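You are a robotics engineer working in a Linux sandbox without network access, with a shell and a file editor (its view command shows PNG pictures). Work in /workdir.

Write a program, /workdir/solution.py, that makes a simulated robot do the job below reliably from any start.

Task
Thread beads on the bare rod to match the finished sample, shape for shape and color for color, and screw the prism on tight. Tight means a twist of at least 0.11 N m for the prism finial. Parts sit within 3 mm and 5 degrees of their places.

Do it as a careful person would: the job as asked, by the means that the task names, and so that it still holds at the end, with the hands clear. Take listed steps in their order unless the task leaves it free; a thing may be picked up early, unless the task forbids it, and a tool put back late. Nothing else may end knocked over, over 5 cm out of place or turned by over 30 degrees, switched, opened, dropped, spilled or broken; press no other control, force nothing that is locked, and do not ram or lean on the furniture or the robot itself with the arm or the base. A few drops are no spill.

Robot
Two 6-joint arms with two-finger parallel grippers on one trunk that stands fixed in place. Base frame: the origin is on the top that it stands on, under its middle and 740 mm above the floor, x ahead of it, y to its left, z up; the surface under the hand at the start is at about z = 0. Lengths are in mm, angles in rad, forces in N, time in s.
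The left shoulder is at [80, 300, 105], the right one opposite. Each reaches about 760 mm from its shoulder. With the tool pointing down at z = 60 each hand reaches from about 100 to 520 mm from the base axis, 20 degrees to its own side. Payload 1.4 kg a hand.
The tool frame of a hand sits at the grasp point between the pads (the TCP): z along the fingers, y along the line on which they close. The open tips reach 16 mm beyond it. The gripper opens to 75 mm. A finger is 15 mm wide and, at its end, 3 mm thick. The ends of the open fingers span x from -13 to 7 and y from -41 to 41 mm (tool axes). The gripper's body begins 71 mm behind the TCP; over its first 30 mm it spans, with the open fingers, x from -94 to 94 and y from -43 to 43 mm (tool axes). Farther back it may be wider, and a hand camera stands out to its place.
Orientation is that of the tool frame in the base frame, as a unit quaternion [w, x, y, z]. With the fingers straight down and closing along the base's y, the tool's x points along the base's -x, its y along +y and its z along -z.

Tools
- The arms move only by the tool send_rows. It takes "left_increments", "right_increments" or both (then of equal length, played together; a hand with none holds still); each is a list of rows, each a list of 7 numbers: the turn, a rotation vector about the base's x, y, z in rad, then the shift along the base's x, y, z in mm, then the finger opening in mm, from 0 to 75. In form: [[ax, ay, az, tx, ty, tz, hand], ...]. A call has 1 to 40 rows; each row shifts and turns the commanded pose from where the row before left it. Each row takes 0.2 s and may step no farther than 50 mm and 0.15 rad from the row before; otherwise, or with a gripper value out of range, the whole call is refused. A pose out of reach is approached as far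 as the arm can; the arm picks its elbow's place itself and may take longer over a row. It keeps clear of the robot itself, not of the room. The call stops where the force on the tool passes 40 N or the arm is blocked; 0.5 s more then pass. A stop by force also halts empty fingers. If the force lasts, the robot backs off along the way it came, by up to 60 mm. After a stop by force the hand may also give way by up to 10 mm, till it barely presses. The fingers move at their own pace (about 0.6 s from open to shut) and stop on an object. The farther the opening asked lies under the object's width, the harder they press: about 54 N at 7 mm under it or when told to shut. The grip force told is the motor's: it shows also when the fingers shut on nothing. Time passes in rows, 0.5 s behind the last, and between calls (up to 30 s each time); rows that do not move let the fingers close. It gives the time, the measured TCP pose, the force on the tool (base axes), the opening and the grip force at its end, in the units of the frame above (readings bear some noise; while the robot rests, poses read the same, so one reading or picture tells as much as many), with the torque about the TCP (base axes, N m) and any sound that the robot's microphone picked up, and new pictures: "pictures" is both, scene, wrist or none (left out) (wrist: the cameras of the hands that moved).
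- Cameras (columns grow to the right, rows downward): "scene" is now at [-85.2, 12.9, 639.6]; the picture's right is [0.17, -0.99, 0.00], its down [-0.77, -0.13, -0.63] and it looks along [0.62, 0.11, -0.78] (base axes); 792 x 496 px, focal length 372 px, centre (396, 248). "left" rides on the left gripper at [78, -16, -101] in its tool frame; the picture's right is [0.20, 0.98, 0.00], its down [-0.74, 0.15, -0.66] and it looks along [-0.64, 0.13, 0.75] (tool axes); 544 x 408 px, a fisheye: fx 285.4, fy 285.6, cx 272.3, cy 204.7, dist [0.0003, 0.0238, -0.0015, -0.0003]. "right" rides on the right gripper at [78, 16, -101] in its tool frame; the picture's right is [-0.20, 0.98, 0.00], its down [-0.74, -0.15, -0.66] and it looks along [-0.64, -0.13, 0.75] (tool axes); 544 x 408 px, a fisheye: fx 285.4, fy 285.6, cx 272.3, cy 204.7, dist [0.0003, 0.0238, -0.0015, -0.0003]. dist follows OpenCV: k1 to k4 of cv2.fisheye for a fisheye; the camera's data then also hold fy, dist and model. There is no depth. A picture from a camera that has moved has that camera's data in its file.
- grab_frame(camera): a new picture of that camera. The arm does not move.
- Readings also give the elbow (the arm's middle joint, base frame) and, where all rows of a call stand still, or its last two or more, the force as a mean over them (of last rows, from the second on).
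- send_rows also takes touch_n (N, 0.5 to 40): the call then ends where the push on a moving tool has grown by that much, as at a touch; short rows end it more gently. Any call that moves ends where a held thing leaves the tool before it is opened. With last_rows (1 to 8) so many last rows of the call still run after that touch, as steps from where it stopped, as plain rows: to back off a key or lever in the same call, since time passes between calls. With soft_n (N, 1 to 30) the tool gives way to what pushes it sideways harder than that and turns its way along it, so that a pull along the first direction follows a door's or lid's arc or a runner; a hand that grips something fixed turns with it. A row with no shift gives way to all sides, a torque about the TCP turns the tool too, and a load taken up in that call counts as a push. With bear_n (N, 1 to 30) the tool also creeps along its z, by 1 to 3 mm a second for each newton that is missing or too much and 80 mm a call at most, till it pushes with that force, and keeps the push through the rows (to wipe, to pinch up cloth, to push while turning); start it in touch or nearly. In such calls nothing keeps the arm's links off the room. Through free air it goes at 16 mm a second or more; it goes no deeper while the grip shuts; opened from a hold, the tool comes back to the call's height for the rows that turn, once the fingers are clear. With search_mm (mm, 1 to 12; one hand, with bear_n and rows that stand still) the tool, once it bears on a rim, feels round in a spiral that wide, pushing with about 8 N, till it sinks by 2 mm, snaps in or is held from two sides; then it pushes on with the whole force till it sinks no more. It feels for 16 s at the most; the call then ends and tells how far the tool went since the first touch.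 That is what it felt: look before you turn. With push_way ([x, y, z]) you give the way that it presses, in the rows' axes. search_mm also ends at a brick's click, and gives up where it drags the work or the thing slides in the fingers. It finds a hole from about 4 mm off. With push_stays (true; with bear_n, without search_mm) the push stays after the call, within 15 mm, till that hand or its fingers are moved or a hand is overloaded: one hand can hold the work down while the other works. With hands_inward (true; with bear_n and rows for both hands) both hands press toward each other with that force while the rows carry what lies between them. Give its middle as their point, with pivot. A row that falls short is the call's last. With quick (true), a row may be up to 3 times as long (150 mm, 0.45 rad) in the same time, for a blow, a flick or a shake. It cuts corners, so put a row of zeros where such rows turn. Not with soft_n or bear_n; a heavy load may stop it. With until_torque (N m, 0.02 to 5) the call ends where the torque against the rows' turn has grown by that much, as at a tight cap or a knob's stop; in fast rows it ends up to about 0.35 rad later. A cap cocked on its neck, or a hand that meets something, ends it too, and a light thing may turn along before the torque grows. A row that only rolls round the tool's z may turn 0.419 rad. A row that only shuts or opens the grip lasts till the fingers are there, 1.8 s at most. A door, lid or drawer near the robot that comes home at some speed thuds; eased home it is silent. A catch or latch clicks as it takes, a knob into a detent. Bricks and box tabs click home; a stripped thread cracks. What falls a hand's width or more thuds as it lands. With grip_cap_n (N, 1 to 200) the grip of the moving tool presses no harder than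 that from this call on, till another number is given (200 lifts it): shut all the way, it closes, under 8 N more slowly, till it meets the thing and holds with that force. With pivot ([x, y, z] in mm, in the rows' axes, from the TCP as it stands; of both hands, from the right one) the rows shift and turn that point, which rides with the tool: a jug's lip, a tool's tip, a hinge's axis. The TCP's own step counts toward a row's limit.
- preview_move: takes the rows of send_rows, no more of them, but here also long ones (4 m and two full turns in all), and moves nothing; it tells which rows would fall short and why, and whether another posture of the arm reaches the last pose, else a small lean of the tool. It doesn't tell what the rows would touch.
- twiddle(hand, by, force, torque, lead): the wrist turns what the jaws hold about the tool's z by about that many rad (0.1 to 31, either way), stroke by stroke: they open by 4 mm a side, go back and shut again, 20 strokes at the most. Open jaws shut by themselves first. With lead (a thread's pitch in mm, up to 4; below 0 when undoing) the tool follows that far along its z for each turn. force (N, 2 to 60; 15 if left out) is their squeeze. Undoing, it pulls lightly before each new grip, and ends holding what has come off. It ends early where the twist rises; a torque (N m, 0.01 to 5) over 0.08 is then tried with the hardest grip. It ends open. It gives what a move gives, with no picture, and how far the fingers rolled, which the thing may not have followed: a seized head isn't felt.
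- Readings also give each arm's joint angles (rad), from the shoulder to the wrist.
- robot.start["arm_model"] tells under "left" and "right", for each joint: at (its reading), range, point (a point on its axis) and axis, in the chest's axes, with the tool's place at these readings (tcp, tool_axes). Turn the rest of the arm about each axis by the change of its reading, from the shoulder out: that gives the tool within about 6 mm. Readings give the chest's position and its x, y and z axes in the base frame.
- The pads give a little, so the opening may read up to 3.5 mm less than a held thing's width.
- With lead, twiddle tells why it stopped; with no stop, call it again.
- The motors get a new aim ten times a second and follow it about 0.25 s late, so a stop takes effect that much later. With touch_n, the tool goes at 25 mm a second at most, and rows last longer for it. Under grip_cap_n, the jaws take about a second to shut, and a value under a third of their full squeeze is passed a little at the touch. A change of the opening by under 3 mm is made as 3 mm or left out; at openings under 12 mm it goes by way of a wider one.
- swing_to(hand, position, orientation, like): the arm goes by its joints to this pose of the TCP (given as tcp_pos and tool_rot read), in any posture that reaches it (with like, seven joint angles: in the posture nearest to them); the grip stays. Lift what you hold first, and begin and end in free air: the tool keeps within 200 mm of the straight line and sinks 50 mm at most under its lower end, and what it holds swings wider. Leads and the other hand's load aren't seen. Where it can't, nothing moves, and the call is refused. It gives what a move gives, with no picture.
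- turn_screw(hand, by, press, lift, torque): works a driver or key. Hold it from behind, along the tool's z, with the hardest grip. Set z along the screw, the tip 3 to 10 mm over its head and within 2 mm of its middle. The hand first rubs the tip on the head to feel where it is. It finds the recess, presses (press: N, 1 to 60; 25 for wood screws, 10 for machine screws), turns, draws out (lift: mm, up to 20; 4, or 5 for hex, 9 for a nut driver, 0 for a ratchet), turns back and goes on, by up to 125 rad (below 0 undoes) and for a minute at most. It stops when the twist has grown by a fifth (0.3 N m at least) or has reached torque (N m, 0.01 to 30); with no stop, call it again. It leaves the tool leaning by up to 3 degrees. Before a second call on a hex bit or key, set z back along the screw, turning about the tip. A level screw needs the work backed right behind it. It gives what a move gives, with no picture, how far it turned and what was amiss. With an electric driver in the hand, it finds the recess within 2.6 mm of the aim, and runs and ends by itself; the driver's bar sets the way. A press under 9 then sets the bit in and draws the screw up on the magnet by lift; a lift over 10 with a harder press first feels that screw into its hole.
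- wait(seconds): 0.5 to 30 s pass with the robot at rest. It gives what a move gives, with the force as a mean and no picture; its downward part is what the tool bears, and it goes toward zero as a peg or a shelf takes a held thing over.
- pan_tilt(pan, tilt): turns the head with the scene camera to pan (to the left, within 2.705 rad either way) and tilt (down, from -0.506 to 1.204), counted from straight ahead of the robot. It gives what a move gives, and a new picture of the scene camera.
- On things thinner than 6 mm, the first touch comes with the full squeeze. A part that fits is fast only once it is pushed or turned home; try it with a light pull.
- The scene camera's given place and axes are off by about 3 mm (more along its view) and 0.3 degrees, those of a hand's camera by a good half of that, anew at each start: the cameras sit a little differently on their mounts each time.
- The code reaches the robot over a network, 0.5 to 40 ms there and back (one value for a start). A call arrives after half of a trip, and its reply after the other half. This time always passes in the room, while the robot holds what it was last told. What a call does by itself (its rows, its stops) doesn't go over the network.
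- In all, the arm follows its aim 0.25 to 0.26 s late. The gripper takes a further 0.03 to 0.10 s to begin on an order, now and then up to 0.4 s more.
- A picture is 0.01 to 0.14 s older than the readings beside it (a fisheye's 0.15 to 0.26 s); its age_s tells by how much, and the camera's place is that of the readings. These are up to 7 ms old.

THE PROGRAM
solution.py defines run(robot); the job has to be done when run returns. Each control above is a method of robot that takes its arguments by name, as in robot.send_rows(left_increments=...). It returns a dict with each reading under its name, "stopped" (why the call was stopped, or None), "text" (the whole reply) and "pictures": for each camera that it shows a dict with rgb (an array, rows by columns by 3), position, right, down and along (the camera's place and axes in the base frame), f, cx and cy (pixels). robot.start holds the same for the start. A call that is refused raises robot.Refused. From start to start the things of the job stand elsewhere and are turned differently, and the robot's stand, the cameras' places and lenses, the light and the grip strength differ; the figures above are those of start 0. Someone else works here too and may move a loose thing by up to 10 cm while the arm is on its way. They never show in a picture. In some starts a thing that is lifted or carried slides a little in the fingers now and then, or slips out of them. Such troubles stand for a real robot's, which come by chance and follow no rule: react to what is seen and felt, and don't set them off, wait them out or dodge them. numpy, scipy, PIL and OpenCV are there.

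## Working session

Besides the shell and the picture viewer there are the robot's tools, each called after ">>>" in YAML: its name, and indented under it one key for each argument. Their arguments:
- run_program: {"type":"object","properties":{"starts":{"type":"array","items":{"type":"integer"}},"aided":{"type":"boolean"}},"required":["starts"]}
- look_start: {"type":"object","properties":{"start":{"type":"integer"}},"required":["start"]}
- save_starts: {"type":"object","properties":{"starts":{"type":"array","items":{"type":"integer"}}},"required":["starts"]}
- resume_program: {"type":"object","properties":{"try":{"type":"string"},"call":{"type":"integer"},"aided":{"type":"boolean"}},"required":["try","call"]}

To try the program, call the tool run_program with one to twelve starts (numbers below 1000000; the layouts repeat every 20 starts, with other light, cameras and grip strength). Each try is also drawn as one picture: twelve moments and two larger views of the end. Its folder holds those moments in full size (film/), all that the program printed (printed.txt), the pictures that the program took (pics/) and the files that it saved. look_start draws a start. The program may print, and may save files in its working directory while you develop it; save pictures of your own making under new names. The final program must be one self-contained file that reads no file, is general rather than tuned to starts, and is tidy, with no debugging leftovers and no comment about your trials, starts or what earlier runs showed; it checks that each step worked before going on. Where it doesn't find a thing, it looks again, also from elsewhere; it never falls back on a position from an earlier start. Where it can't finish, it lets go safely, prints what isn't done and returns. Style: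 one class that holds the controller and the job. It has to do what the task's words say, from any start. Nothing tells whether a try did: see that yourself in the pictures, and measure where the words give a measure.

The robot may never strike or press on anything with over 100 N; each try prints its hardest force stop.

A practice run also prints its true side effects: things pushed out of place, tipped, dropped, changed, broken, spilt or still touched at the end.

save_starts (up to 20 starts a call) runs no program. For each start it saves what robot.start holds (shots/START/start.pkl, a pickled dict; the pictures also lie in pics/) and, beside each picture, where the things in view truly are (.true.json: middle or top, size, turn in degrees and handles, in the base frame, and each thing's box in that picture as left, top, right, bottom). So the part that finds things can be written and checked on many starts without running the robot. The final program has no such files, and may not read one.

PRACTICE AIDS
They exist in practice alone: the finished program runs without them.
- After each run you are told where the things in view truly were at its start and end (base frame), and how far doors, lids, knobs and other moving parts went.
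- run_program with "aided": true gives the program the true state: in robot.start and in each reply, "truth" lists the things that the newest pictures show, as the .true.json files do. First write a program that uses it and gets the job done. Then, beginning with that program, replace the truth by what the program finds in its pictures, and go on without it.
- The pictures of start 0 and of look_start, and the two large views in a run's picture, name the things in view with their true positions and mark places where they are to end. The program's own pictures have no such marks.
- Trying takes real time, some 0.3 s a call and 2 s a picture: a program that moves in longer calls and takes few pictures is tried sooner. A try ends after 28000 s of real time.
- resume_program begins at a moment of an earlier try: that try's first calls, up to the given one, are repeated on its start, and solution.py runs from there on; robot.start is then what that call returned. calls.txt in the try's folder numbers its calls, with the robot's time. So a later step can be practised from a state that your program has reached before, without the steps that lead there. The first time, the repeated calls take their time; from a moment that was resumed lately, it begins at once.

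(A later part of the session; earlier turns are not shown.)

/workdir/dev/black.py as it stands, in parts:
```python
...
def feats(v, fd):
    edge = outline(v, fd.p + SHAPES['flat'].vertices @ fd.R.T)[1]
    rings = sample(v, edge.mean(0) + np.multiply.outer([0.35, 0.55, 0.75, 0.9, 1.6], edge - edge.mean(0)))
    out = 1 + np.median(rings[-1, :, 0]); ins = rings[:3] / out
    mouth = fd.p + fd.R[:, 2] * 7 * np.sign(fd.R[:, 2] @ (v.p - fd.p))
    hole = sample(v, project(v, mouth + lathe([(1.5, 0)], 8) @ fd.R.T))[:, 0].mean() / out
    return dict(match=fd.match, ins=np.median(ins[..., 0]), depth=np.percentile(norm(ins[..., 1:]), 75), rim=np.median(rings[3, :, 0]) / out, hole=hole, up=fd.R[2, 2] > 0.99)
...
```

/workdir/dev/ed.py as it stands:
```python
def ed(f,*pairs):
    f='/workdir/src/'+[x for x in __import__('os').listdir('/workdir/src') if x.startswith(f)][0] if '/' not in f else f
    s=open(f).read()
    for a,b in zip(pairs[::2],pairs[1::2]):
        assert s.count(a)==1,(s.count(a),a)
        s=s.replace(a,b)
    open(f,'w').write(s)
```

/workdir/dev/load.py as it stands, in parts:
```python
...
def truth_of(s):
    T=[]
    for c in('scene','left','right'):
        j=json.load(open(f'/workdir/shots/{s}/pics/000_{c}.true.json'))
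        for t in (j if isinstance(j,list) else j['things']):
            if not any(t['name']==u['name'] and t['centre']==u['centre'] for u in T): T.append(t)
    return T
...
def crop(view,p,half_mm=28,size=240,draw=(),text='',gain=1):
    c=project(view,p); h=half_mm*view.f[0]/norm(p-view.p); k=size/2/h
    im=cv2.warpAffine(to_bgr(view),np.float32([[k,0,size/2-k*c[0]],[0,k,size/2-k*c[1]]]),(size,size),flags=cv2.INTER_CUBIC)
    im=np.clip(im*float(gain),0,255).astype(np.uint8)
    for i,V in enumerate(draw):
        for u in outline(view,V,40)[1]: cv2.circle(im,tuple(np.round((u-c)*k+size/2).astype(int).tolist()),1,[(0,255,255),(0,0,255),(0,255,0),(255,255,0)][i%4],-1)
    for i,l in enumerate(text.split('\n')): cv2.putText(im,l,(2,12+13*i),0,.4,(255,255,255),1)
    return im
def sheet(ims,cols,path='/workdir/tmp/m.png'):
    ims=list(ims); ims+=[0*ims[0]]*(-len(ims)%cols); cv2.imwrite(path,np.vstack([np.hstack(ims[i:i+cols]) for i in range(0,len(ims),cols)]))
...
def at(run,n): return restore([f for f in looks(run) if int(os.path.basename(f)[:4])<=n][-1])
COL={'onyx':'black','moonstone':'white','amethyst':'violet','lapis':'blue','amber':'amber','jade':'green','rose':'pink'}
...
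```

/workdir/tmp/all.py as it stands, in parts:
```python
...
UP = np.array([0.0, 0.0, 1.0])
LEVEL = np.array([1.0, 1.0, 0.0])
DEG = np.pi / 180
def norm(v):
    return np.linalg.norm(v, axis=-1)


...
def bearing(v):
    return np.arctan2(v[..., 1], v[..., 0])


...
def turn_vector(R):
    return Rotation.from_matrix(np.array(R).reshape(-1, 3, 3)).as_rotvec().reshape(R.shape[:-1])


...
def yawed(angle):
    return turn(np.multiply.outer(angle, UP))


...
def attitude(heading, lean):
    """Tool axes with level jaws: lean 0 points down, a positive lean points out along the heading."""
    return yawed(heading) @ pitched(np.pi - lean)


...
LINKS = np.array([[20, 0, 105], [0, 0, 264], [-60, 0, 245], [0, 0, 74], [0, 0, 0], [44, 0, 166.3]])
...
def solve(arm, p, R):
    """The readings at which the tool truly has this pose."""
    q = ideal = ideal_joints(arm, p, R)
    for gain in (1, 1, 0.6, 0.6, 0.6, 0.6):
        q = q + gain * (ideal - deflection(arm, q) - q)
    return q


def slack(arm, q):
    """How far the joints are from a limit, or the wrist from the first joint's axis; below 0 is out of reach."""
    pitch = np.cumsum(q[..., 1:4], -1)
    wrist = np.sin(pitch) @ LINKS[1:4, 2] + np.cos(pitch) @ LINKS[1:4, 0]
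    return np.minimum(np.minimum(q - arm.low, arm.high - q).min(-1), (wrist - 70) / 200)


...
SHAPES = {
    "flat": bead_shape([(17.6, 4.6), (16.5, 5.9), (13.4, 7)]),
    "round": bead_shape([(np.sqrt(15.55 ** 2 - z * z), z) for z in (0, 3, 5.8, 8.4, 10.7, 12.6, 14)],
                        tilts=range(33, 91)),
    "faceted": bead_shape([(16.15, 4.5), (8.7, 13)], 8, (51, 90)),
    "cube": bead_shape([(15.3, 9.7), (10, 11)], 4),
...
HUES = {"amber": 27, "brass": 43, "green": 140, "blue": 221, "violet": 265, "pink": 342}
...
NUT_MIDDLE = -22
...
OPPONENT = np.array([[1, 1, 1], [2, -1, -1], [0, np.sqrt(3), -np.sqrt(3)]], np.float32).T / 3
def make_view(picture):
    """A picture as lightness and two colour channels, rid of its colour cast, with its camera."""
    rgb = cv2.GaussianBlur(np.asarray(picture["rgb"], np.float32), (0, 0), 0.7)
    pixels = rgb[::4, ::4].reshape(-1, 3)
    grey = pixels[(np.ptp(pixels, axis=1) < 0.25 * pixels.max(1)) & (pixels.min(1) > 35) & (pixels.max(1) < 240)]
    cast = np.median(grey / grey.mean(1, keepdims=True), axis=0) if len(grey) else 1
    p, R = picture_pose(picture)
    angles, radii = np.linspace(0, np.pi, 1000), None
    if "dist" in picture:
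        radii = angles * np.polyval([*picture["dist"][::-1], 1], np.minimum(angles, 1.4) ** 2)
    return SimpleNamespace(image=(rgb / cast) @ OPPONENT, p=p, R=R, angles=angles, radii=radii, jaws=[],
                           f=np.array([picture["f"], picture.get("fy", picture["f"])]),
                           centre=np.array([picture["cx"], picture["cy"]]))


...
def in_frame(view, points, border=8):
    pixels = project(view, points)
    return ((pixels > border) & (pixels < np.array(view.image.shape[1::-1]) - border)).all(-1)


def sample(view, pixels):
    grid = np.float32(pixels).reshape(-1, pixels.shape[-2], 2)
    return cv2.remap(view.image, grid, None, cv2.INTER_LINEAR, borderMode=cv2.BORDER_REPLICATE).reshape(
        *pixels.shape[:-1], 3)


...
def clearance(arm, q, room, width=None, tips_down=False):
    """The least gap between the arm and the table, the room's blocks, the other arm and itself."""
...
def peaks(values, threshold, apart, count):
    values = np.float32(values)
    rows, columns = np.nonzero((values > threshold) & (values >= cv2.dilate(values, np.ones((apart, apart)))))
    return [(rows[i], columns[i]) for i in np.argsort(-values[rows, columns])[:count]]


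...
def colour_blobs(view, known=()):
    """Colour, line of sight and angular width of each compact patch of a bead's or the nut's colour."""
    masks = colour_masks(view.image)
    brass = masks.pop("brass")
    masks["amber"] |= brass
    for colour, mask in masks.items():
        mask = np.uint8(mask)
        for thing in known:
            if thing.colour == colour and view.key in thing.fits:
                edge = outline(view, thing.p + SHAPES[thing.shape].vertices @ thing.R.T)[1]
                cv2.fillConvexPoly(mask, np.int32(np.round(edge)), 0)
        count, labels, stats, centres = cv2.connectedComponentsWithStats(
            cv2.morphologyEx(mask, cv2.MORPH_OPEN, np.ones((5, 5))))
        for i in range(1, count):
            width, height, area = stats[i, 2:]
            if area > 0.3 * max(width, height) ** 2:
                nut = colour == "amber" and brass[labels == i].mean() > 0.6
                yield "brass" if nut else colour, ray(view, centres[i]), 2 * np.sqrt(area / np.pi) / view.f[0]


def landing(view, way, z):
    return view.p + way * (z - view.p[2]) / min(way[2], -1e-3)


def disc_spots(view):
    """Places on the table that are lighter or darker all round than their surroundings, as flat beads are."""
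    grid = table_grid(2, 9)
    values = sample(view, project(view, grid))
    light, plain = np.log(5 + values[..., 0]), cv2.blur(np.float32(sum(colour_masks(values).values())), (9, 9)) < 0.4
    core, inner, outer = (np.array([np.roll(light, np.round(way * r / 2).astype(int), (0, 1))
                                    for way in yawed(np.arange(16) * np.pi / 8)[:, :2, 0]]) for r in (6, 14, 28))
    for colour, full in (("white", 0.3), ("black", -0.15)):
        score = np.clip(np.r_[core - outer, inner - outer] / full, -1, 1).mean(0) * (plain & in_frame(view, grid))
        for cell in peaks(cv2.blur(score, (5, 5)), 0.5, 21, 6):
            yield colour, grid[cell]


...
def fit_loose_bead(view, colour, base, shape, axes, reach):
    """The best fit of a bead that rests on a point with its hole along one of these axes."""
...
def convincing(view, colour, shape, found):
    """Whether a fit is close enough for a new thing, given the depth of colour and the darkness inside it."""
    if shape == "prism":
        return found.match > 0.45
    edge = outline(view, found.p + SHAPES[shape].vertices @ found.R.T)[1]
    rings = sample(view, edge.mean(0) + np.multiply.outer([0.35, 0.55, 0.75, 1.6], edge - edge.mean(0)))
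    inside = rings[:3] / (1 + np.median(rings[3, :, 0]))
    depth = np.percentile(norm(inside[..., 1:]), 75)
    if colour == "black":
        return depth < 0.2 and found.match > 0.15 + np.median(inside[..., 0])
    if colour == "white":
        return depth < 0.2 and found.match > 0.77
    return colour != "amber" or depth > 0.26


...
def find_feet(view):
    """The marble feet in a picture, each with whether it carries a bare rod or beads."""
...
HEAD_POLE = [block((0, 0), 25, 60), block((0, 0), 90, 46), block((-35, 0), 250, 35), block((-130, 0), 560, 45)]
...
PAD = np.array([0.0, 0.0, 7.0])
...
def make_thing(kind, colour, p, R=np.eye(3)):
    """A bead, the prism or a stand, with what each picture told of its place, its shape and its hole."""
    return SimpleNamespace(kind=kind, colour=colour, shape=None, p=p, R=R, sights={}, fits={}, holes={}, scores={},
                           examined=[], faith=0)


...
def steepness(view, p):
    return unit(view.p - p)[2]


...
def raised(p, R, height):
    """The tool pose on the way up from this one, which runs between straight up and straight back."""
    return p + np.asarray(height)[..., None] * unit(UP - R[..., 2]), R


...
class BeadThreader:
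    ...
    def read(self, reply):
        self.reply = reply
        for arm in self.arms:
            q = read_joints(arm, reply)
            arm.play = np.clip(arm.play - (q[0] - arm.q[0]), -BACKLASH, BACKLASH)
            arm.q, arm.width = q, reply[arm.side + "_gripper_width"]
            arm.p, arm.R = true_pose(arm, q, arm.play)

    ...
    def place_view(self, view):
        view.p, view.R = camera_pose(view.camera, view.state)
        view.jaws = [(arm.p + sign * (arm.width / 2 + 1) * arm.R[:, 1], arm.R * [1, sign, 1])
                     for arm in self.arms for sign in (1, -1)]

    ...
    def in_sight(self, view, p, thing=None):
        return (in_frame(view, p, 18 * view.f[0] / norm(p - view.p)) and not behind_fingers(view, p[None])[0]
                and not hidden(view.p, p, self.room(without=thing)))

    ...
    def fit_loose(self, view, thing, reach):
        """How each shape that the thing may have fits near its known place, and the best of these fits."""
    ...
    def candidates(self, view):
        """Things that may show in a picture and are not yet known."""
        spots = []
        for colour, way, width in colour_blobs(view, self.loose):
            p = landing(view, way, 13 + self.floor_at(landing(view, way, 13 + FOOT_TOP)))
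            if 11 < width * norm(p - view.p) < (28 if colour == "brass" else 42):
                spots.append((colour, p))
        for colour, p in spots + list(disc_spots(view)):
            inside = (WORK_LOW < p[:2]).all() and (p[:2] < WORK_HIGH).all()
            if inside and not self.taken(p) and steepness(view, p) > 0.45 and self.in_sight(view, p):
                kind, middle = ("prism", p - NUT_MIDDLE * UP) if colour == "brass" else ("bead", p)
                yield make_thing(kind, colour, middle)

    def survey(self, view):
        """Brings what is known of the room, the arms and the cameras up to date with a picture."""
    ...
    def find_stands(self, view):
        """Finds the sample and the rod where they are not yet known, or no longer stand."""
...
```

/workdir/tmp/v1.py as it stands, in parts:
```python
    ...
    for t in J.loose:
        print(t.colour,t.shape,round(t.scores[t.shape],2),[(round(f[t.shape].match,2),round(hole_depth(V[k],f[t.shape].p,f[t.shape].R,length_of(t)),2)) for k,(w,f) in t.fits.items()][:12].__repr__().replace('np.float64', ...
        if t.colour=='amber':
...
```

View /workdir/tmp/m.png

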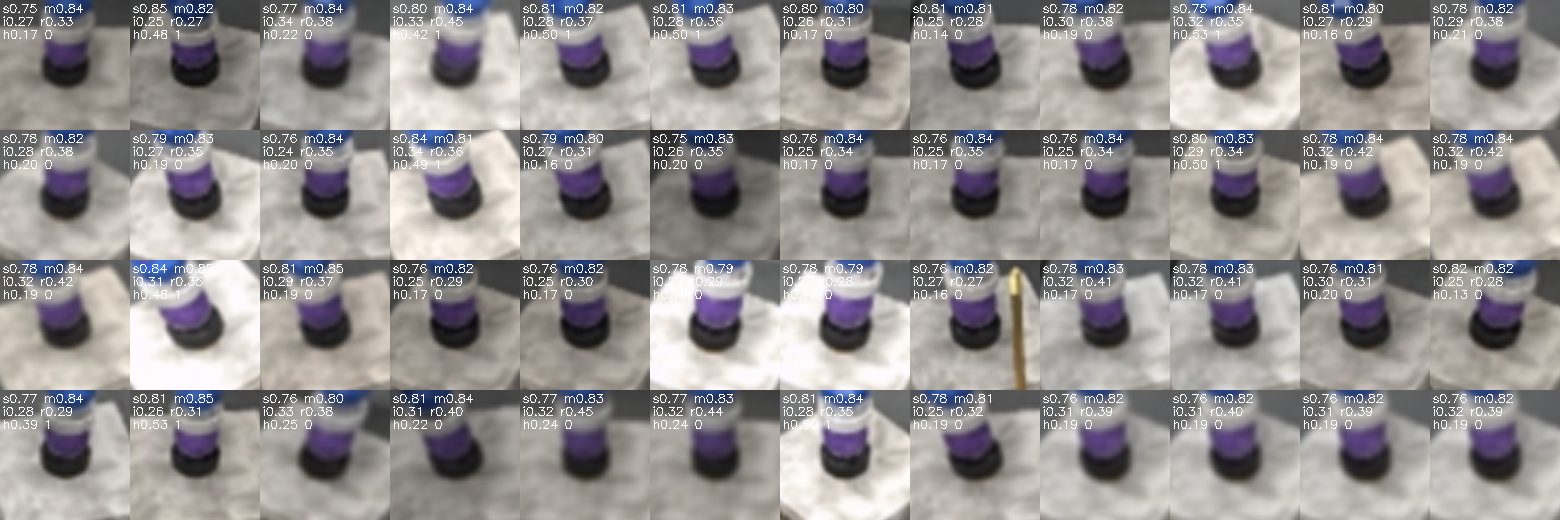

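```bash
cd /workdir && cat > dev/surv.py <<'E'
exec(open('/workdir/dev/load.py').read())
def one(s):
    st=pickle.load(open(f'/workdir/shots/{s}/start.pkl','rb'))
    j=BeadThreader(SimpleNamespace(start=st,Refused=Refused))
    v=make_view(st['pictures']['scene']); v.camera,v.key=j.head,'scene'; v.state=np.r_[v.p,turn_vector(v.R)]; j.place_view(v)
    t0=time.process_time()
    if not j.find_stands(v): return s,[('stands',None,None)],0,0
    j.survey(v); dt=time.process_time()-t0
    T=truth_of(s); out=[]; used=set(); n=0
    for nm,st_ in (('marble foot',j.rod),('finished sample',j.sample)):
        for t in T:
            if t['name']==nm and norm((st_.p-t['centre'])[:2])>15: out.append(('stand off '+nm,np.array(t['centre']),None))
    for t in T:
        c=next((COL[k] for k in COL if k in t['name']),'brass' if 'prism' in t['name'] else None)
        if c is None: continue
        p=np.array(t['centre']); m=[i for i,x in enumerate(j.loose) if x.colour==c and norm(x.p-p)<15]; used|=set(m)
        L=j.loose; j.loose=[x for x in L if norm(x.p-p)>15]; cl,j.clutter=j.clutter,[]; vis=j.in_sight(v,p); j.loose=L; n+=vis
        if not m and vis: out.append(('miss '+t['name'],p,None))
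    for i,x in enumerate(j.loose):
        if i not in used: out.append(('extra '+x.colour,x.p,None))
    return s,[(a,p,crop(v,p,45,120,text=f'{s}\n{a}')) for a,p,_ in out],n,dt
if __name__=='__main__':
    import multiprocessing as mp, collections
    with mp.Pool(2) as P: R=P.map(one,sorted(map(int,os.listdir('/workdir/shots'))),4)
    print('visible',sum(r[2] for r in R),'cpu',np.mean([r[3] for r in R]),collections.Counter(o[0] for r in R for o in r[1]),[r[0] for r in R if r[1] and r[1][0][0]=='stands'])
    pickle.dump(R,open('/workdir/tmp/surv.pkl','wb'))
    ims=[o[2] for r in R for o in r[1] if o[2] is not None and not(o[0].startswith('extra') and o[0][6:] in HUES)]
    if ims: sheet(ims[:48],12)
E
python3 - <<'E'
exec(open('/workdir/dev/ed.py').read())
ed('d_','''    """Places on the table that are lighter or darker all round than their surroundings, as flat beads are."""
''','''    """Places that may be flat beads: light discs, and dark rims, since a black top can mirror a lamp."""
''','''    core, inner, outer = (np.array([np.roll(light, np.round(way * r / 2).astype(int), (0, 1))
                                    for way in yawed(np.arange(16) * np.pi / 8)[:, :2, 0]]) for r in (6, 14, 28))
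    for colour, full in (("white", 0.3), ("black", -0.15)):
        score = np.clip(np.r_[core - outer, inner - outer] / full, -1, 1).mean(0) * (plain & in_frame(view, grid))
        for cell in peaks(cv2.blur(score, (5, 5)), 0.5, 21, 6):
            yield colour, grid[cell]
''','''    rings = np.array([[np.roll(light, np.round(way * r / 2).astype(int), (0, 1))
                       for way in yawed(np.arange(16) * np.pi / 8)[:, :2, 0]] for r in (6, 14, 16.5, 19, 28)])
    steps, even = np.tanh((rings[:4] - rings[4]) / 0.22), np.abs(rings[4] - np.median(rings[4], axis=0)) < 0.2
    for colour, scores in (("white", steps[:2].mean(0)), ("black", -steps[1:].min(0) * even)):
        for cell in peaks(cv2.blur(scores.mean(0) * (plain & in_frame(view, grid)), (3, 3)), 0.5, 21, 8):
            yield colour, grid[cell]
''','''given the depth of colour and the darkness inside it."""''','''given the depth of its colour and the darkness of its rim."""''',
'''[0.35, 0.55, 0.75, 1.6], edge - edge.mean(0)))
    inside = rings[:3] / (1 + np.median(rings[3, :, 0]))
    depth = np.percentile(norm(inside[..., 1:]), 75)
''','''[0.35, 0.55, 0.75, 0.9, 1.6], edge - edge.mean(0)))
    rings /= 1 + np.median(rings[4, :, 0])
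    depth = np.percentile(norm(rings[:3, :, 1:]), 75)
''','0.15 + np.median(inside[..., 0])','0.15 + np.median(rings[3, :, 0])')
E
export OMP_NUM_THREADS=1 OPENBLAS_NUM_THREADS=1; time python3 dev/surv.py
```

```text
visible 1914 cpu 2.059660100343749 Counter({'extra green': 97, 'miss prism finial': 57, 'extra amber': 29, 'extra brass': 21, 'miss round rose quartz bead': 8, 'miss cube lapis bead': 6, 'miss flat moonstone bead': 5, 'miss flat onyx bead': 4, 'miss barrel jade bead': 4, 'extra blue': 3, 'extra pink': 2, 'miss round amethyst bead': 2, 'miss barrel amber bead': 2, 'miss faceted lapis bead': 2, 'stand off marble foot': 2, 'miss round jade bead': 2, 'stand off finished sample': 1, 'miss cube amber bead': 1, 'stands': 1, 'extra white': 1}) [527]
real	2m53.068s
user	5m24.198s
sys	0m10.868s
```

View /workdir/tmp/m.png

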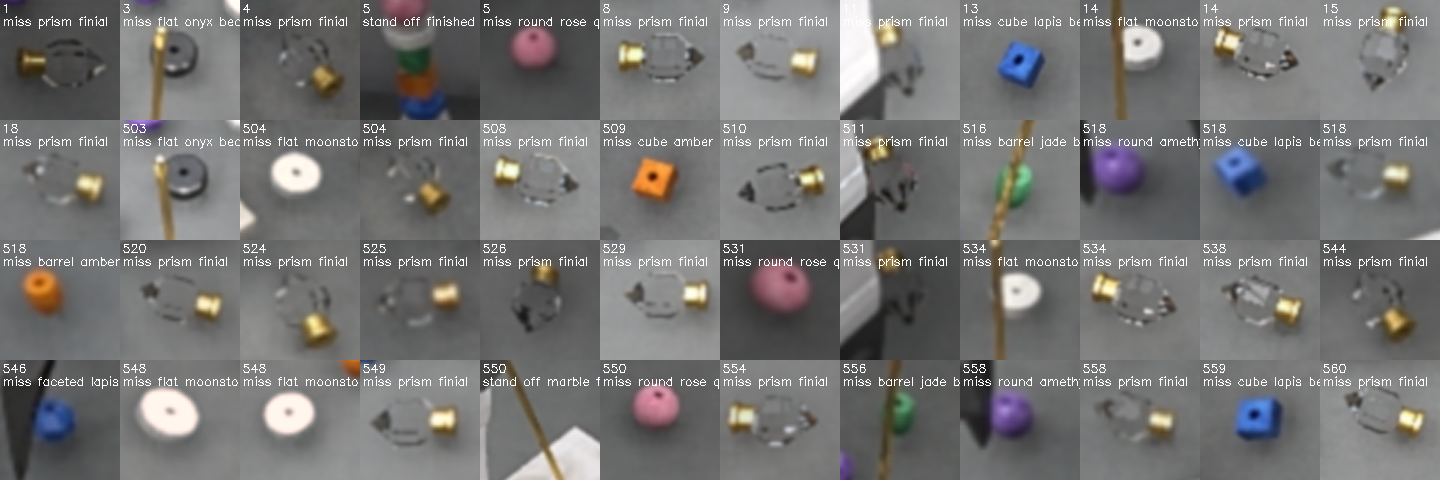

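```bash
cd /workdir && cat > tmp/why.py <<'E'
exec(open('/workdir/dev/load.py').read())
R=pickle.load(open('tmp/surv.pkl','rb'))
for s,outs,_,_ in R:
    if not any(not o[0].startswith('extra') for o in outs): continue
    st=pickle.load(open(f'/workdir/shots/{s}/start.pkl','rb'))
    j=BeadThreader(SimpleNamespace(start=st,Refused=Refused))
    v=make_view(st['pictures']['scene']); v.camera,v.key=j.head,'scene'; v.state=np.r_[v.p,turn_vector(v.R)]; j.place_view(v)
    j.find_stands(v)
    for a,p,_ in outs:
        if a.startswith('stand'):
            print(s,a,p,[(f.p.round(),round(f.match,2),bool(f.bare),bool(f.beaded)) for f in find_feet(v)]); continue
        if not a.startswith('miss') or (len(sys.argv)>1)!=('prism' in a): continue
        if 'flat' in a:
            sp=[(c,q) for c,q in disc_spots(v) if norm(q-p)<20]
            print(s,a,p,[(c,round(fit_loose_bead(v,c,q*LEVEL,'flat',[UP],8).match,2), round(steepness(v,q),2)) for c,q in sp]); continue
        B=[(c,landing(v,w,13),wd) for c,w,wd in colour_blobs(v)]; B=[(c,q,wd*norm(q-v.p)) for c,q,wd in B if norm(q-p)<38]
        txt=[]
        for c,q,wd in B:
            t=make_thing(*(("prism",c, q - NUT_MIDDLE * UP) if c == "brass" else ("bead",c, q))); fd=j.fit_loose(v,t,8)[1]
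            txt.append(f'{c} w{wd:.0f} m{fd.match:.2f} off{norm(fd.p-p):.0f} st{steepness(v,q):.2f} sight{int(j.in_sight(v,q))}')
        print(s,a[5:20],p[:2],txt)
E
python3 tmp/why.py | sed 's/np.float64//g; s/array//g'; python3 tmp/why.py prism
```

```text
3 miss flat onyx bead [ 297. -125.    7.] [('black', (0.86), (0.83))]
5 stand off finished sample [514. 173. 158.] [(([ 389., -171.,   31.]), (0.96), True, False), (([528., 181.,  31.]), (0.81), False, True)]
5 round rose quar [441.  57.] ['pink w36 m0.99 off15 st0.75 sight1']
13 cube lapis bead [136. 197.] ['blue w33 m0.66 off3 st0.91 sight1']
14 miss flat moonstone bead [500.  90.   7.] [('white', (0.74), (0.72))]
503 miss flat onyx bead [ 297. -125.    7.] [('black', (0.84), (0.84))]
504 miss flat moonstone bead [ 293. -295.    7.] [('white', (0.99), (0.79))]
509 cube amber bead [124. 177.] ['amber w34 m0.68 off4 st0.91 sight1']
516 barrel jade bea [472. -55.] []
518 round amethyst  [503. 378.] ['violet w39 m0.99 off22 st0.64 sight0']
518 cube lapis bead [377. 358.] ['blue w36 m0.96 off16 st0.71 sight1']
518 barrel amber be [323. 239.] ['amber w34 m0.99 off15 st0.78 sight1']
527 stands None [(([358.,  78.,  31.]), (0.98), True, False)]
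531 round rose quar [ 356. -211.] ['pink w45 m0.99 off11 st0.77 sight1']
534 miss flat moonstone bead [500.  90.   7.] [('white', (0.74), (0.72))]
546 faceted lapis b [539. 293.] ['blue w35 m0.99 off6 st0.67 sight0']
548 miss flat moonstone bead [ 357. -217.    7.] [('white', (0.98), (0.78))]
548 miss flat moonstone bead [261. 221.   7.] [('white', (0.99), (0.83))]
550 stand off marble foot [323. 370. 132.] [(([567., 125.,  31.]), (0.91), False, True), (([332., 384.,  31.]), (0.86), True, False)]
550 round rose quar [497. -30.] ['pink w36 m0.98 off15 st0.72 sight1']
556 barrel jade bea [472. -55.] []
558 round amethyst  [503. 378.] ['violet w34 m0.97 off16 st0.66 sight0']
559 cube lapis bead [148. 225.] ['blue w36 m0.61 off4 st0.88 sight1']
564 round rose quar [ 287. -366.] ['pink w44 m0.99 off8 st0.76 sight1']
577 stand off marble foot [468. -30. 132.] [(([480., -20.,  31.]), (0.96), True, False), (([598., 137.,  31.]), (0.76), False, True)]
577 barrel jade bea [241.  61.] ['green w28 m0.98 off16 st0.88 sight1']
577 cube lapis bead [389. 134.] ['blue w32 m0.97 off16 st0.78 sight1']
577 round jade bead [ 404. -168.] ['green w31 m0.99 off15 st0.77 sight1']
577 barrel amber be [323.  89.] ['amber w32 m0.99 off17 st0.83 sight1']
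583 miss flat onyx bead [ 297. -125.    7.] [('black', (0.84), (0.84))]
599 cube lapis bead [148. 225.] ['blue w34 m0.66 off5 st0.88 sight1']
604 round jade bead [ 404. -218.] []
608 round rose quar [ 212. -186.] ['pink w43 m0.99 off4 st0.86 sight1']
611 round rose quar [ 356. -211.] ['pink w44 m0.99 off7 st0.77 sight1']
620 round rose quar [ 305. -187.] ['pink w45 m0.99 off8 st0.81 sight1']
623 miss flat onyx bead [ 297. -125.    7.] [('black', (0.79), (0.84))]
636 faceted lapis b [469. 319.] ['blue w37 m0.96 off15 st0.69 sight1']
636 barrel jade bea [472. -55.] ['green w19 m0.65 off15 st0.73 sight1']
638 round rose quar [ 477. -145.] ['pink w43 m0.99 off6 st0.71 sight1']
639 cube lapis bead [148. 225.] ['blue w35 m0.51 off5 st0.89 sight1']
1 prism finial [ 269. -212.] ['brass w22 m0.67 off6 st0.84 sight1']
4 prism finial [ 382. -298.] ['brass w23 m0.65 off10 st0.75 sight1']
5 stand off finished sample [514. 173. 158.] [(array([ 389., -171.,   31.]), np.float64(0.96), True, False), (array([528., 181.,  31.]), np.float64(0.81), False, True)]
8 prism finial [111.  45.] []
9 prism finial [134.  51.] []
11 prism finial [178. 312.] []
14 prism finial [97. 73.] ['brass w10 m0.75 off8 st0.95 sight1']
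15 prism finial [158.  92.] []
18 prism finial [398.  78.] []
504 prism finial [ 382. -298.] ['brass w22 m0.50 off39 st0.76 sight1']
508 prism finial [111.  45.] ['brass w10 m0.69 off4 st0.95 sight1']
510 prism finial [245.  -1.] []
511 prism finial [178. 312.] ['brass w18 m0.53 off14 st0.82 sight0']
518 prism finial [398.  78.] []
520 prism finial [144.  17.] []
524 prism finial [ 382. -298.] ['brass w24 m0.64 off3 st0.75 sight1']
525 prism finial [370. 206.] []
526 prism finial [ 415. -138.] ['brass w18 m0.58 off8 st0.75 sight1']
527 stands None [(array([358.,  78.,  31.]), np.float64(0.98), True, False)]
529 prism finial [134.  51.] []
531 prism finial [178. 312.] []
534 prism finial [97. 73.] ['brass w9 m0.63 off9 st0.94 sight1', 'brass w9 m0.62 off7 st0.95 sight1']
538 prism finial [398.  78.] ['brass w12 m0.66 off3 st0.78 sight1']
544 prism finial [ 382. -298.] ['brass w23 m0.55 off3 st0.75 sight1']
549 prism finial [134.  51.] []
550 stand off marble foot [323. 370. 132.] [(array([567., 125.,  31.]), np.float64(0.91), False, True), (array([332., 384.,  31.]), np.float64(0.86), True, False)]
554 prism finial [97. 73.] []
558 prism finial [398.  78.] []
560 prism finial [144.  17.] []
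563 prism finial [ 307. -310.] ['brass w20 m0.64 off10 st0.77 sight1']
565 prism finial [370. 206.] []
569 prism finial [134.  51.] []
574 prism finial [97. 73.] []
577 stand off marble foot [468. -30. 132.] [(array([480., -20.,  31.]), np.float64(0.96), True, False), (array([598., 137.,  31.]), np.float64(0.76), False, True)]
578 prism finial [398.  78.] []
579 prism finial [197.  58.] ['brass w22 m0.41 off10 st0.92 sight1']
580 prism finial [144.  17.] []
583 prism finial [ 307. -310.] ['brass w18 m0.54 off50 st0.77 sight1']
584 prism finial [ 382. -298.] ['brass w22 m0.60 off8 st0.75 sight1']
591 prism finial [178. 312.] []
594 prism finial [97. 73.] []
597 prism finial [335. -14.] []
598 prism finial [398.  78.] []
600 prism finial [144.  17.] []
601 prism finial [ 269. -212.] ['brass w22 m0.63 off5 st0.84 sight1']
604 prism finial [ 382. -298.] ['brass w21 m0.55 off18 st0.76 sight1']
605 prism finial [370. 206.] ['brass w18 m0.68 off7 st0.78 sight1']
606 prism finial [ 415. -138.] ['brass w18 m0.57 off9 st0.75 sight1']
608 prism finial [111.  45.] ['brass w11 m0.66 off6 st0.95 sight1']
609 prism finial [134.  51.] []
611 prism finial [178. 312.] ['brass w18 m0.59 off42 st0.83 sight1']
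614 prism finial [97. 73.] []
617 prism finial [335. -14.] ['brass w21 m0.60 off30 st0.81 sight1']
623 prism finial [ 307. -310.] ['brass w19 m0.54 off12 st0.77 sight1']
624 prism finial [ 382. -298.] ['brass w23 m0.61 off8 st0.76 sight1']
625 prism finial [370. 206.] []
626 prism finial [ 415. -138.] ['brass w19 m0.53 off7 st0.74 sight1']
629 prism finial [134.  51.] ['brass w10 m0.69 off5 st0.94 sight1']
631 prism finial [178. 312.] ['brass w17 m0.47 off40 st0.81 sight0']
634 prism finial [97. 73.] []
638 prism finial [398.  78.] ['brass w20 m0.63 off10 st0.77 sight1']
```

```bash
cd /workdir && cat > tmp/why2.py <<'E'
exec(open('/workdir/dev/load.py').read())
def setup(s):
    st=pickle.load(open(f'/workdir/shots/{s}/start.pkl','rb'))
    j=BeadThreader(SimpleNamespace(start=st,Refused=Refused))
    v=make_view(st['pictures']['scene']); v.camera,v.key=j.head,'scene'; v.state=np.r_[v.p,turn_vector(v.R)]; j.place_view(v)
    return j,v,j.find_stands(v)
ims=[]
for s,p in ((1,[269,-212,17]),(524,[382,-298,17]),(605,[370,206,17]),(638,[398,78,17]),(606,[415,-138,17]),(563,[307,-310,17])):
    j,v,_=setup(s); j.survey(v)
    print(s,[(t.colour,t.shape,t.p.round(),round(t.fits['scene'][1][t.shape].match,2)) for t in j.loose if norm(t.p-p)<80 or t.kind=='prism'])
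    ims.append(crop(v,np.array(p,float),90,200,text=str(s)))
for s,p,c in ((13,[136,197,11],'blue'),(509,[124,177,11],'amber'),(639,[148,225,11],'blue')):
    j,v,_=setup(s); t=make_thing('bead',c,np.array(p,float)); fits,b=j.fit_loose(v,t,8)
    print(s,{k:(round(f.match,2),round(f.score,2)) for k,f in fits.items()})
    f=fits['cube']; ims.append(crop(v,t.p,35,200,[f.p+SHAPES['cube'].vertices@f.R.T],text=str(s)))
    w=SimpleNamespace(**vars(v)); w.image=np.float32(np.dstack([norm(v.image[...,1:])*2,0*v.image[...,:2]])); ims.append(crop(w,t.p,35,200,[f.p+SHAPES['cube'].vertices@f.R.T]))
j,v,_=setup(527); print([(t['name'],t['centre']) for t in truth_of(527) if 'sample' in t['name']])
ims.append(crop(v,np.array([520,150,100.]),250,200))
sheet(ims,7)
E
python3 tmp/why2.py | sed 's/np.float64//g; s/array//g'; grep -n "def hidden" -A14 src/*.py
```

```text
1 [('brass', 'prism', ([ 254., -208.,   16.]), (0.67)), ('violet', 'faceted', ([ 335., -186.,   13.]), (0.97))]
524 [('brass', 'prism', ([ 364., -288.,   16.]), (0.64))]
605 [('brass', 'prism', ([351., 196.,  16.]), (0.68))]
638 [('brass', 'prism', ([382.,  80.,  16.]), (0.63))]
606 [('brass', 'prism', ([ 400., -131.,   16.]), (0.57)), ('green', 'round', ([404., -65.,  14.]), (1.0))]
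563 [('brass', 'prism', ([ 288., -305.,   16.]), (0.64))]
13 {'flat': ((0.53), (0.4)), 'round': ((0.04), (-0.0)), 'faceted': ((0.23), (0.08)), 'cube': ((0.67), (0.52)), 'barrel': ((0.62), (0.48))}
509 {'flat': ((0.51), (0.4)), 'round': ((0.12), (0.06)), 'faceted': ((0.24), (0.11)), 'cube': ((0.69), (0.58)), 'barrel': ((0.61), (0.46))}
639 {'flat': ((0.5), (0.39)), 'round': ((0.12), (0.15)), 'faceted': ((0.17), (0.2)), 'cube': ((0.51), (0.52)), 'barrel': ((0.62), (0.47))}
[]
src/c_paths.py:104:def hidden(eyes, points, room, short=25):
src/c_paths.py-105-    """Whether something in the room stands between eye and point, the last stretch before the point aside."""
src/c_paths.py-106-    way = eyes - points
src/c_paths.py-107-    if way.size > 3 * 150:
src/c_paths.py-108-        pairs = np.stack(np.broadcast_arrays(eyes, points), 1)
src/c_paths.py-109-        return in_batches(lambda some: hidden(some[:, 0], some[:, 1], room, short), pairs, 100)
src/c_paths.py-110-    steps = np.linspace(short, np.maximum(norm(way) - 35, short), 70, axis=-1)
src/c_paths.py-111-    line = points[..., None, :] + steps[..., None] * unit(way)[..., None, :]
src/c_paths.py-112-    line = np.concatenate([line, 0 * line[..., :1]], -1)
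src/c_paths.py-113-    return ((block_gaps(line, room.blocks) < 2) | (ball_gaps(line, room.balls) < 0)).any(-1)
src/c_paths.py-114-
src/c_paths.py-115-
```

View /workdir/tmp/m.png

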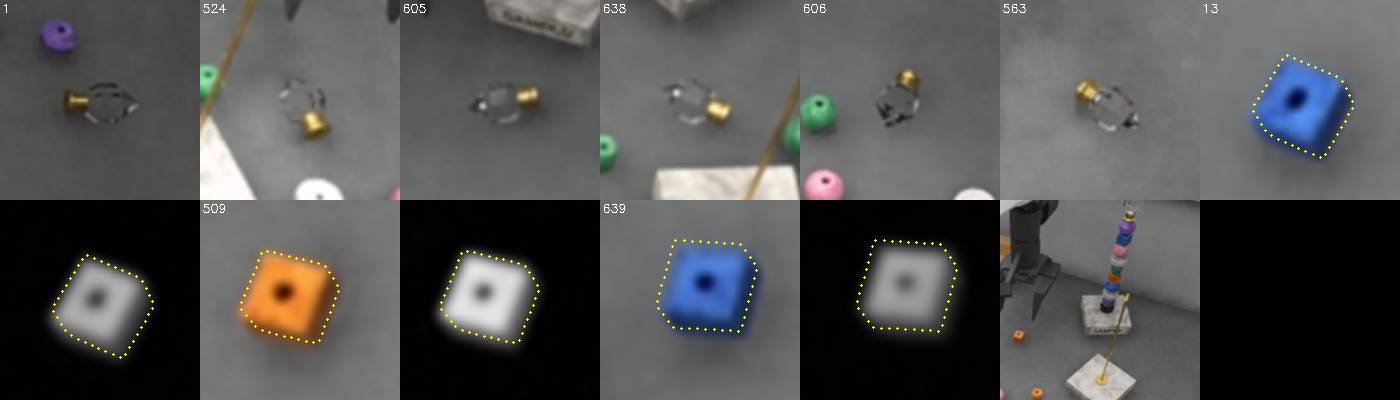

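```bash
cd /workdir && python3 - <<'E'
exec(open('/workdir/dev/ed.py').read())
ed('b_','''    return SimpleNamespace(image=(rgb / cast) @ OPPONENT, p=p, R=R, angles=angles, radii=radii, jaws=[],
                           f=np.array([picture["f"], picture.get("fy", picture["f"])]),
''','''    return SimpleNamespace(image=np.minimum(rgb / cast, 255 / cast.max()) @ OPPONENT, p=p, R=R, jaws=[],
                           angles=angles, radii=radii, f=np.array([picture["f"], picture.get("fy", picture["f"])]),
''','if len(grey) else 1\n','if len(grey) else np.ones(3, np.float32)\n')
ed('d_','''    brass = masks.pop("brass")
''','''    brass = cv2.morphologyEx(np.uint8(masks.pop("brass")), cv2.MORPH_CLOSE, np.ones((5, 5))) > 0
''')
ed('f_','(28 if colour == "brass" else 42)','(30 if colour == "brass" else 50)')
ed('/workdir/dev/surv.py',"x.colour==c and norm(x.p-p)<15]","x.colour==c and norm(x.p-p)<(60 if c=='brass' else 25)]","norm(x.p-p)>15]","norm(x.p-p)>25]","[:2])>15","[:2])>25")
E
export OMP_NUM_THREADS=1 OPENBLAS_NUM_THREADS=1; python3 dev/surv.py; python3 tmp/why.py | sed 's/np.float64//g; s/array//g'; python3 tmp/why.py prism | grep prism
```

```text
visible 1914 cpu 2.063473433968751 Counter({'extra green': 95, 'extra amber': 27, 'miss prism finial': 16, 'miss flat onyx bead': 4, 'miss cube lapis bead': 4, 'miss flat moonstone bead': 3, 'miss barrel jade bead': 3, 'miss cube amber bead': 2, 'miss round amethyst bead': 2, 'stands': 1, 'miss faceted lapis bead': 1, 'extra white': 1, 'miss round jade bead': 1}) [527]
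3 miss flat onyx bead [ 297. -125.    7.] [('black', (0.86), (0.83))]
13 cube lapis bead [136. 197.] ['blue w33 m0.66 off3 st0.91 sight1']
14 miss flat moonstone bead [500.  90.   7.] [('white', (0.74), (0.72))]
503 miss flat onyx bead [ 297. -125.    7.] [('black', (0.84), (0.84))]
504 miss flat moonstone bead [ 293. -295.    7.] [('white', (0.99), (0.79))]
509 cube amber bead [124. 177.] ['amber w34 m0.69 off3 st0.91 sight1']
516 cube amber bead [154. -29.] ['brass w30 m0.32 off20 st0.93 sight1']
516 barrel jade bea [472. -55.] []
518 round amethyst  [503. 378.] ['violet w39 m0.99 off22 st0.64 sight0']
527 stands None [(([358.,  78.,  31.]), (0.98), True, False)]
534 miss flat moonstone bead [500.  90.   7.] [('white', (0.74), (0.72))]
546 faceted lapis b [539. 293.] ['blue w35 m0.99 off6 st0.67 sight0']
556 barrel jade bea [472. -55.] []
558 round amethyst  [503. 378.] ['violet w34 m0.97 off16 st0.66 sight0']
559 cube lapis bead [148. 225.] ['blue w36 m0.61 off4 st0.88 sight1']
583 miss flat onyx bead [ 297. -125.    7.] [('black', (0.84), (0.84))]
599 cube lapis bead [148. 225.] ['blue w34 m0.66 off5 st0.88 sight1']
604 round jade bead [ 404. -218.] []
623 miss flat onyx bead [ 297. -125.    7.] [('black', (0.79), (0.84))]
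636 barrel jade bea [472. -55.] ['green w19 m0.65 off15 st0.73 sight1']
639 cube lapis bead [148. 225.] ['blue w35 m0.51 off5 st0.89 sight1']
9 prism finial [134.  51.] []
11 prism finial [178. 312.] []
508 prism finial [111.  45.] ['brass w10 m0.69 off4 st0.95 sight1']
511 prism finial [178. 312.] ['brass w19 m0.53 off15 st0.82 sight0']
518 prism finial [398.  78.] []
529 prism finial [134.  51.] []
531 prism finial [178. 312.] []
554 prism finial [97. 73.] []
558 prism finial [398.  78.] []
569 prism finial [134.  51.] ['brass w11 m0.70 off4 st0.94 sight1']
574 prism finial [97. 73.] []
578 prism finial [398.  78.] []
579 prism finial [197.  58.] ['brass w22 m0.41 off10 st0.92 sight1']
594 prism finial [97. 73.] []
631 prism finial [178. 312.] ['brass w18 m0.49 off40 st0.81 sight0']
634 prism finial [97. 73.] []
```

```bash
cd /workdir && cat > tmp/reach.py <<'E'
exec(open('/workdir/dev/load.py').read())
j,(v,)=at('049_start120',8); print(j.walls, j.sample.p, j.rod.p)
j,_=at('049_start120',110)
room=SimpleNamespace(blocks=HEAD_POLE,balls=np.zeros((0,4)))
for a in j.arms:
  for lean in (30,38,45,47,50,53,56,60):
    h=bearing(np.array([626,3,0])-a.base); d=np.arange(500,760,4.)
    R=attitude(h+0*d,lean*DEG+0*d); c=a.base*LEVEL+d[:,None]*yawed(h)[:,0]+15*UP
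    out=[]
    for up in (0,4,8):
        p=c-R@PAD+up*UP
        q=solve(a,*raised(p,R,[[0],[30],[60]])); ok=slack(a,q).min(0)>0.01
        out.append((d[ok].max(),clearance(a,q[0][ok][-1:],room,45,True).round(1)))
    print(a.side,lean,out)
print(LINKS, a.low/DEG, a.high/DEG)
ims=[]
fs=sorted(glob.glob('runs/051_start30005/pics/*.png'))
im=cv2.imread([f for f in fs if 'scene' in f][-1]); w=cv2.imread([f for f in fs if 'scene' not in f][-1])
cv2.imwrite('tmp/m.png',np.hstack([im[:408,100:700],w]))
import re
for d in sorted(glob.glob('runs/049_start*')):
    j,_=at(d[5:],110); print(d[-6:],j.walls[0][0]-200,j.sample.p.round(),end='; ')
E
python3 tmp/reach.py | sed 's/np.float64//g; s/array//g'
```

```text
Traceback (most recent call last):
  File "/workdir/tmp/reach.py", line 2, in <module>
    j,(v,)=at('049_start120',8); print(j.walls, j.sample.p, j.rod.p)
                                                ^^^^^^^^^^
AttributeError: 'NoneType' object has no attribute 'p'
```

View /workdir/tmp/m.png

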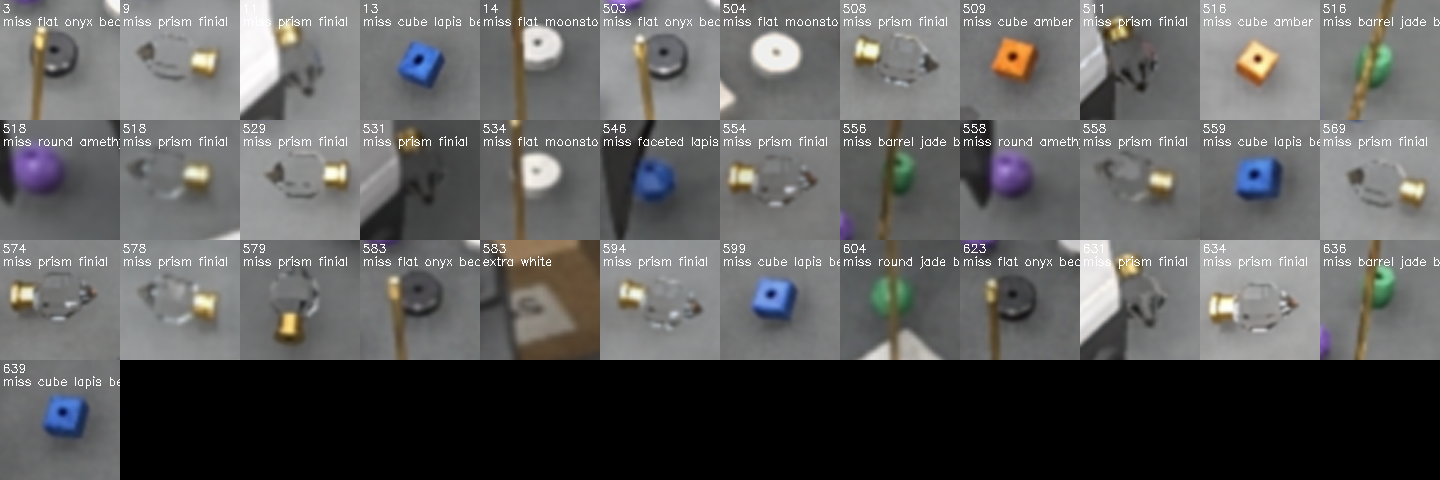

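```bash
cd /workdir && python3 - <<'E'
exec(open('/workdir/dev/ed.py').read())
ed('d_','''    brass = cv2.morphologyEx(np.uint8(masks.pop("brass")), cv2.MORPH_CLOSE, np.ones((5, 5))) > 0
    masks["amber"] |= brass
''','''    brass, amber = masks.pop("brass"), masks["amber"]
    masks["amber"] = amber | cv2.morphologyEx(np.uint8(brass), cv2.MORPH_CLOSE, np.ones((7, 7)))
''','''brass[labels == i].mean() > 0.6''','''brass[labels == i].sum() > 1.5 * amber[labels == i].sum()''',
'''        return depth < 0.2 and found.match > 0.77''','''        return depth < 0.15 * np.median(rings[:3, :, 0]) and found.match > 0.77''')
ed('f_','''            if 11 < width * norm(p - view.p) < (30 if colour == "brass" else 50):
                spots.append((colour, p))
''','''            size = width * norm(p - view.p)
            if 9 < size < 50:
                spots.append(("amber" if colour == "brass" and size > 28 else colour, p))
''')
E
export OMP_NUM_THREADS=1 OPENBLAS_NUM_THREADS=1; python3 dev/surv.py; python3 tmp/why.py | sed 's/np.float64//g; s/array//g' | grep -v 'onyx\|jade'; python3 tmp/why.py prism | grep prism; python3 - <<'E'
import pickle,numpy as np,json,glob
R=pickle.load(open('/workdir/tmp/surv.pkl','rb'))
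import collections
c=collections.Counter((o[0],int(round(o[1][0]/50)*50),int(round(o[1][1]/50)*50)) for r in R for o in r[1] if o[0].startswith('extra'))
print(sorted(c.items()))
print([(r[0],[(o[0],o[1].round()) for o in r[1]]) for r in R if max(collections.Counter(o[0] for o in r[1]).values(),default=0)>1])
E
sed -i 2d tmp/reach.py; python3 tmp/reach.py | sed 's/np.float64//g; s/array//g'
```

```text
visible 1914 cpu 2.501374778862499 Counter({'extra green': 95, 'extra amber': 27, 'miss prism finial': 11, 'miss flat onyx bead': 4, 'miss cube lapis bead': 4, 'miss flat moonstone bead': 3, 'miss barrel jade bead': 3, 'miss round amethyst bead': 2, 'miss cube amber bead': 1, 'stands': 1, 'miss faceted lapis bead': 1, 'extra white': 1, 'miss round jade bead': 1}) [527]
13 cube lapis bead [136. 197.] ['blue w33 m0.66 off3 st0.91 sight1']
14 miss flat moonstone bead [500.  90.   7.] [('white', (0.74), (0.72))]
504 miss flat moonstone bead [ 293. -295.    7.] [('white', (0.99), (0.79))]
509 cube amber bead [124. 177.] ['amber w34 m0.69 off3 st0.91 sight1']
518 round amethyst  [503. 378.] ['violet w39 m0.99 off22 st0.64 sight0']
527 stands None [(([358.,  78.,  31.]), (0.98), True, False)]
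534 miss flat moonstone bead [500.  90.   7.] [('white', (0.74), (0.72))]
546 faceted lapis b [539. 293.] ['blue w35 m0.99 off6 st0.67 sight0']
558 round amethyst  [503. 378.] ['violet w34 m0.97 off16 st0.66 sight0']
559 cube lapis bead [148. 225.] ['blue w36 m0.61 off4 st0.88 sight1']
599 cube lapis bead [148. 225.] ['blue w34 m0.66 off5 st0.88 sight1']
639 cube lapis bead [148. 225.] ['blue w35 m0.51 off5 st0.89 sight1']
9 prism finial [134.  51.] []
11 prism finial [178. 312.] []
511 prism finial [178. 312.] ['brass w19 m0.53 off15 st0.82 sight0']
518 prism finial [398.  78.] []
525 prism finial [370. 206.] ['amber w17 m0.38 off20 st0.77 sight1']
531 prism finial [178. 312.] []
558 prism finial [398.  78.] []
578 prism finial [398.  78.] []
579 prism finial [197.  58.] ['brass w22 m0.41 off10 st0.92 sight1']
594 prism finial [97. 73.] []
631 prism finial [178. 312.] ['brass w18 m0.49 off40 st0.81 sight0']
[(('extra amber', 200, 50), 2), (('extra amber', 250, 50), 6), (('extra amber', 250, 200), 2), (('extra amber', 300, 50), 1), (('extra amber', 300, 200), 6), (('extra amber', 350, -400), 1), (('extra amber', 350, 50), 7), (('extra amber', 550, 400), 2), (('extra green', 300, 0), 8), (('extra green', 350, -50), 31), (('extra green', 400, -100), 32), (('extra green', 400, -50), 16), (('extra green', 400, 0), 8), (('extra white', 650, 300), 1)]
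[(574, [('extra amber', array([564., 417.,  18.])), ('extra amber', array([277., 191.,  13.])), ('extra green', array([358., -64.,  14.]))]), (634, [('extra amber', array([552., 421.,  11.])), ('extra amber', array([270., 193.,  13.])), ('extra green', array([351., -64.,  14.]))])]
left 30 [((592.0), ([53.3])), ((592.0), ([57.3])), ((588.0), ([61.3]))]
left 38 [((636.0), ([34.3])), ((632.0), ([38.3])), ((632.0), ([42.3]))]
left 45 [((664.0), ([16.9])), ((664.0), ([20.9])), ((664.0), ([24.9]))]
left 47 [((672.0), ([11.9])), ((672.0), ([15.9])), ((672.0), ([19.9]))]
left 50 [((684.0), ([4.3])), ((684.0), ([8.3])), ((684.0), ([12.3]))]
left 53 [((696.0), ([-3.3])), ((696.0), ([0.7])), ((696.0), ([4.7]))]
left 56 [((708.0), ([-10.9])), ((708.0), ([-6.9])), ((704.0), ([-2.9]))]
left 60 [((720.0), ([-21.])), ((720.0), ([-17.])), ((720.0), ([-13.]))]
right 30 [((592.0), ([53.3])), ((592.0), ([57.3])), ((588.0), ([61.3]))]
right 38 [((636.0), ([34.3])), ((632.0), ([38.3])), ((632.0), ([42.3]))]
right 45 [((664.0), ([16.9])), ((664.0), ([20.9])), ((664.0), ([24.9]))]
right 47 [((672.0), ([11.9])), ((672.0), ([15.9])), ((672.0), ([19.9]))]
right 50 [((684.0), ([4.3])), ((684.0), ([8.3])), ((684.0), ([12.3]))]
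right 53 [((696.0), ([-3.3])), ((696.0), ([0.7])), ((696.0), ([4.7]))]
right 56 [((708.0), ([-10.9])), ((708.0), ([-6.9])), ((704.0), ([-2.9]))]
right 60 [((720.0), ([-21.])), ((720.0), ([-17.])), ((720.0), ([-13.]))]
[[ 20.    0.  105. ]
 [  0.    0.  264. ]
 [-60.    0.  245. ]
 [  0.    0.   74. ]
 [  0.    0.    0. ]
 [ 44.    0.  166.3]] [-108.86  -57.3    25.78  -85.71  -77.35 -115.71] [108.86 114.59 154.7   85.71  77.35 115.71]
t10019 713.0 [506. 185.  31.]; rt1002 709.0 [527. 208.  31.]; art120 661.0 [555.  89.  31.]; t12017 711.0 [585. 126.  31.]; art123 713.0 [489.  93.  31.]; art129 665.0 [558. 101.  31.]; art130 659.0 [553. 114.  31.]; t13000 659.0 [554.  89.  31.]; art135 713.0 [600. 119.  31.]; t20018 711.0 [566. 141.  31.]; art218 711.0 [565. 140.  31.]; rt8014 661.0 [519. 238.  31.]; 
```

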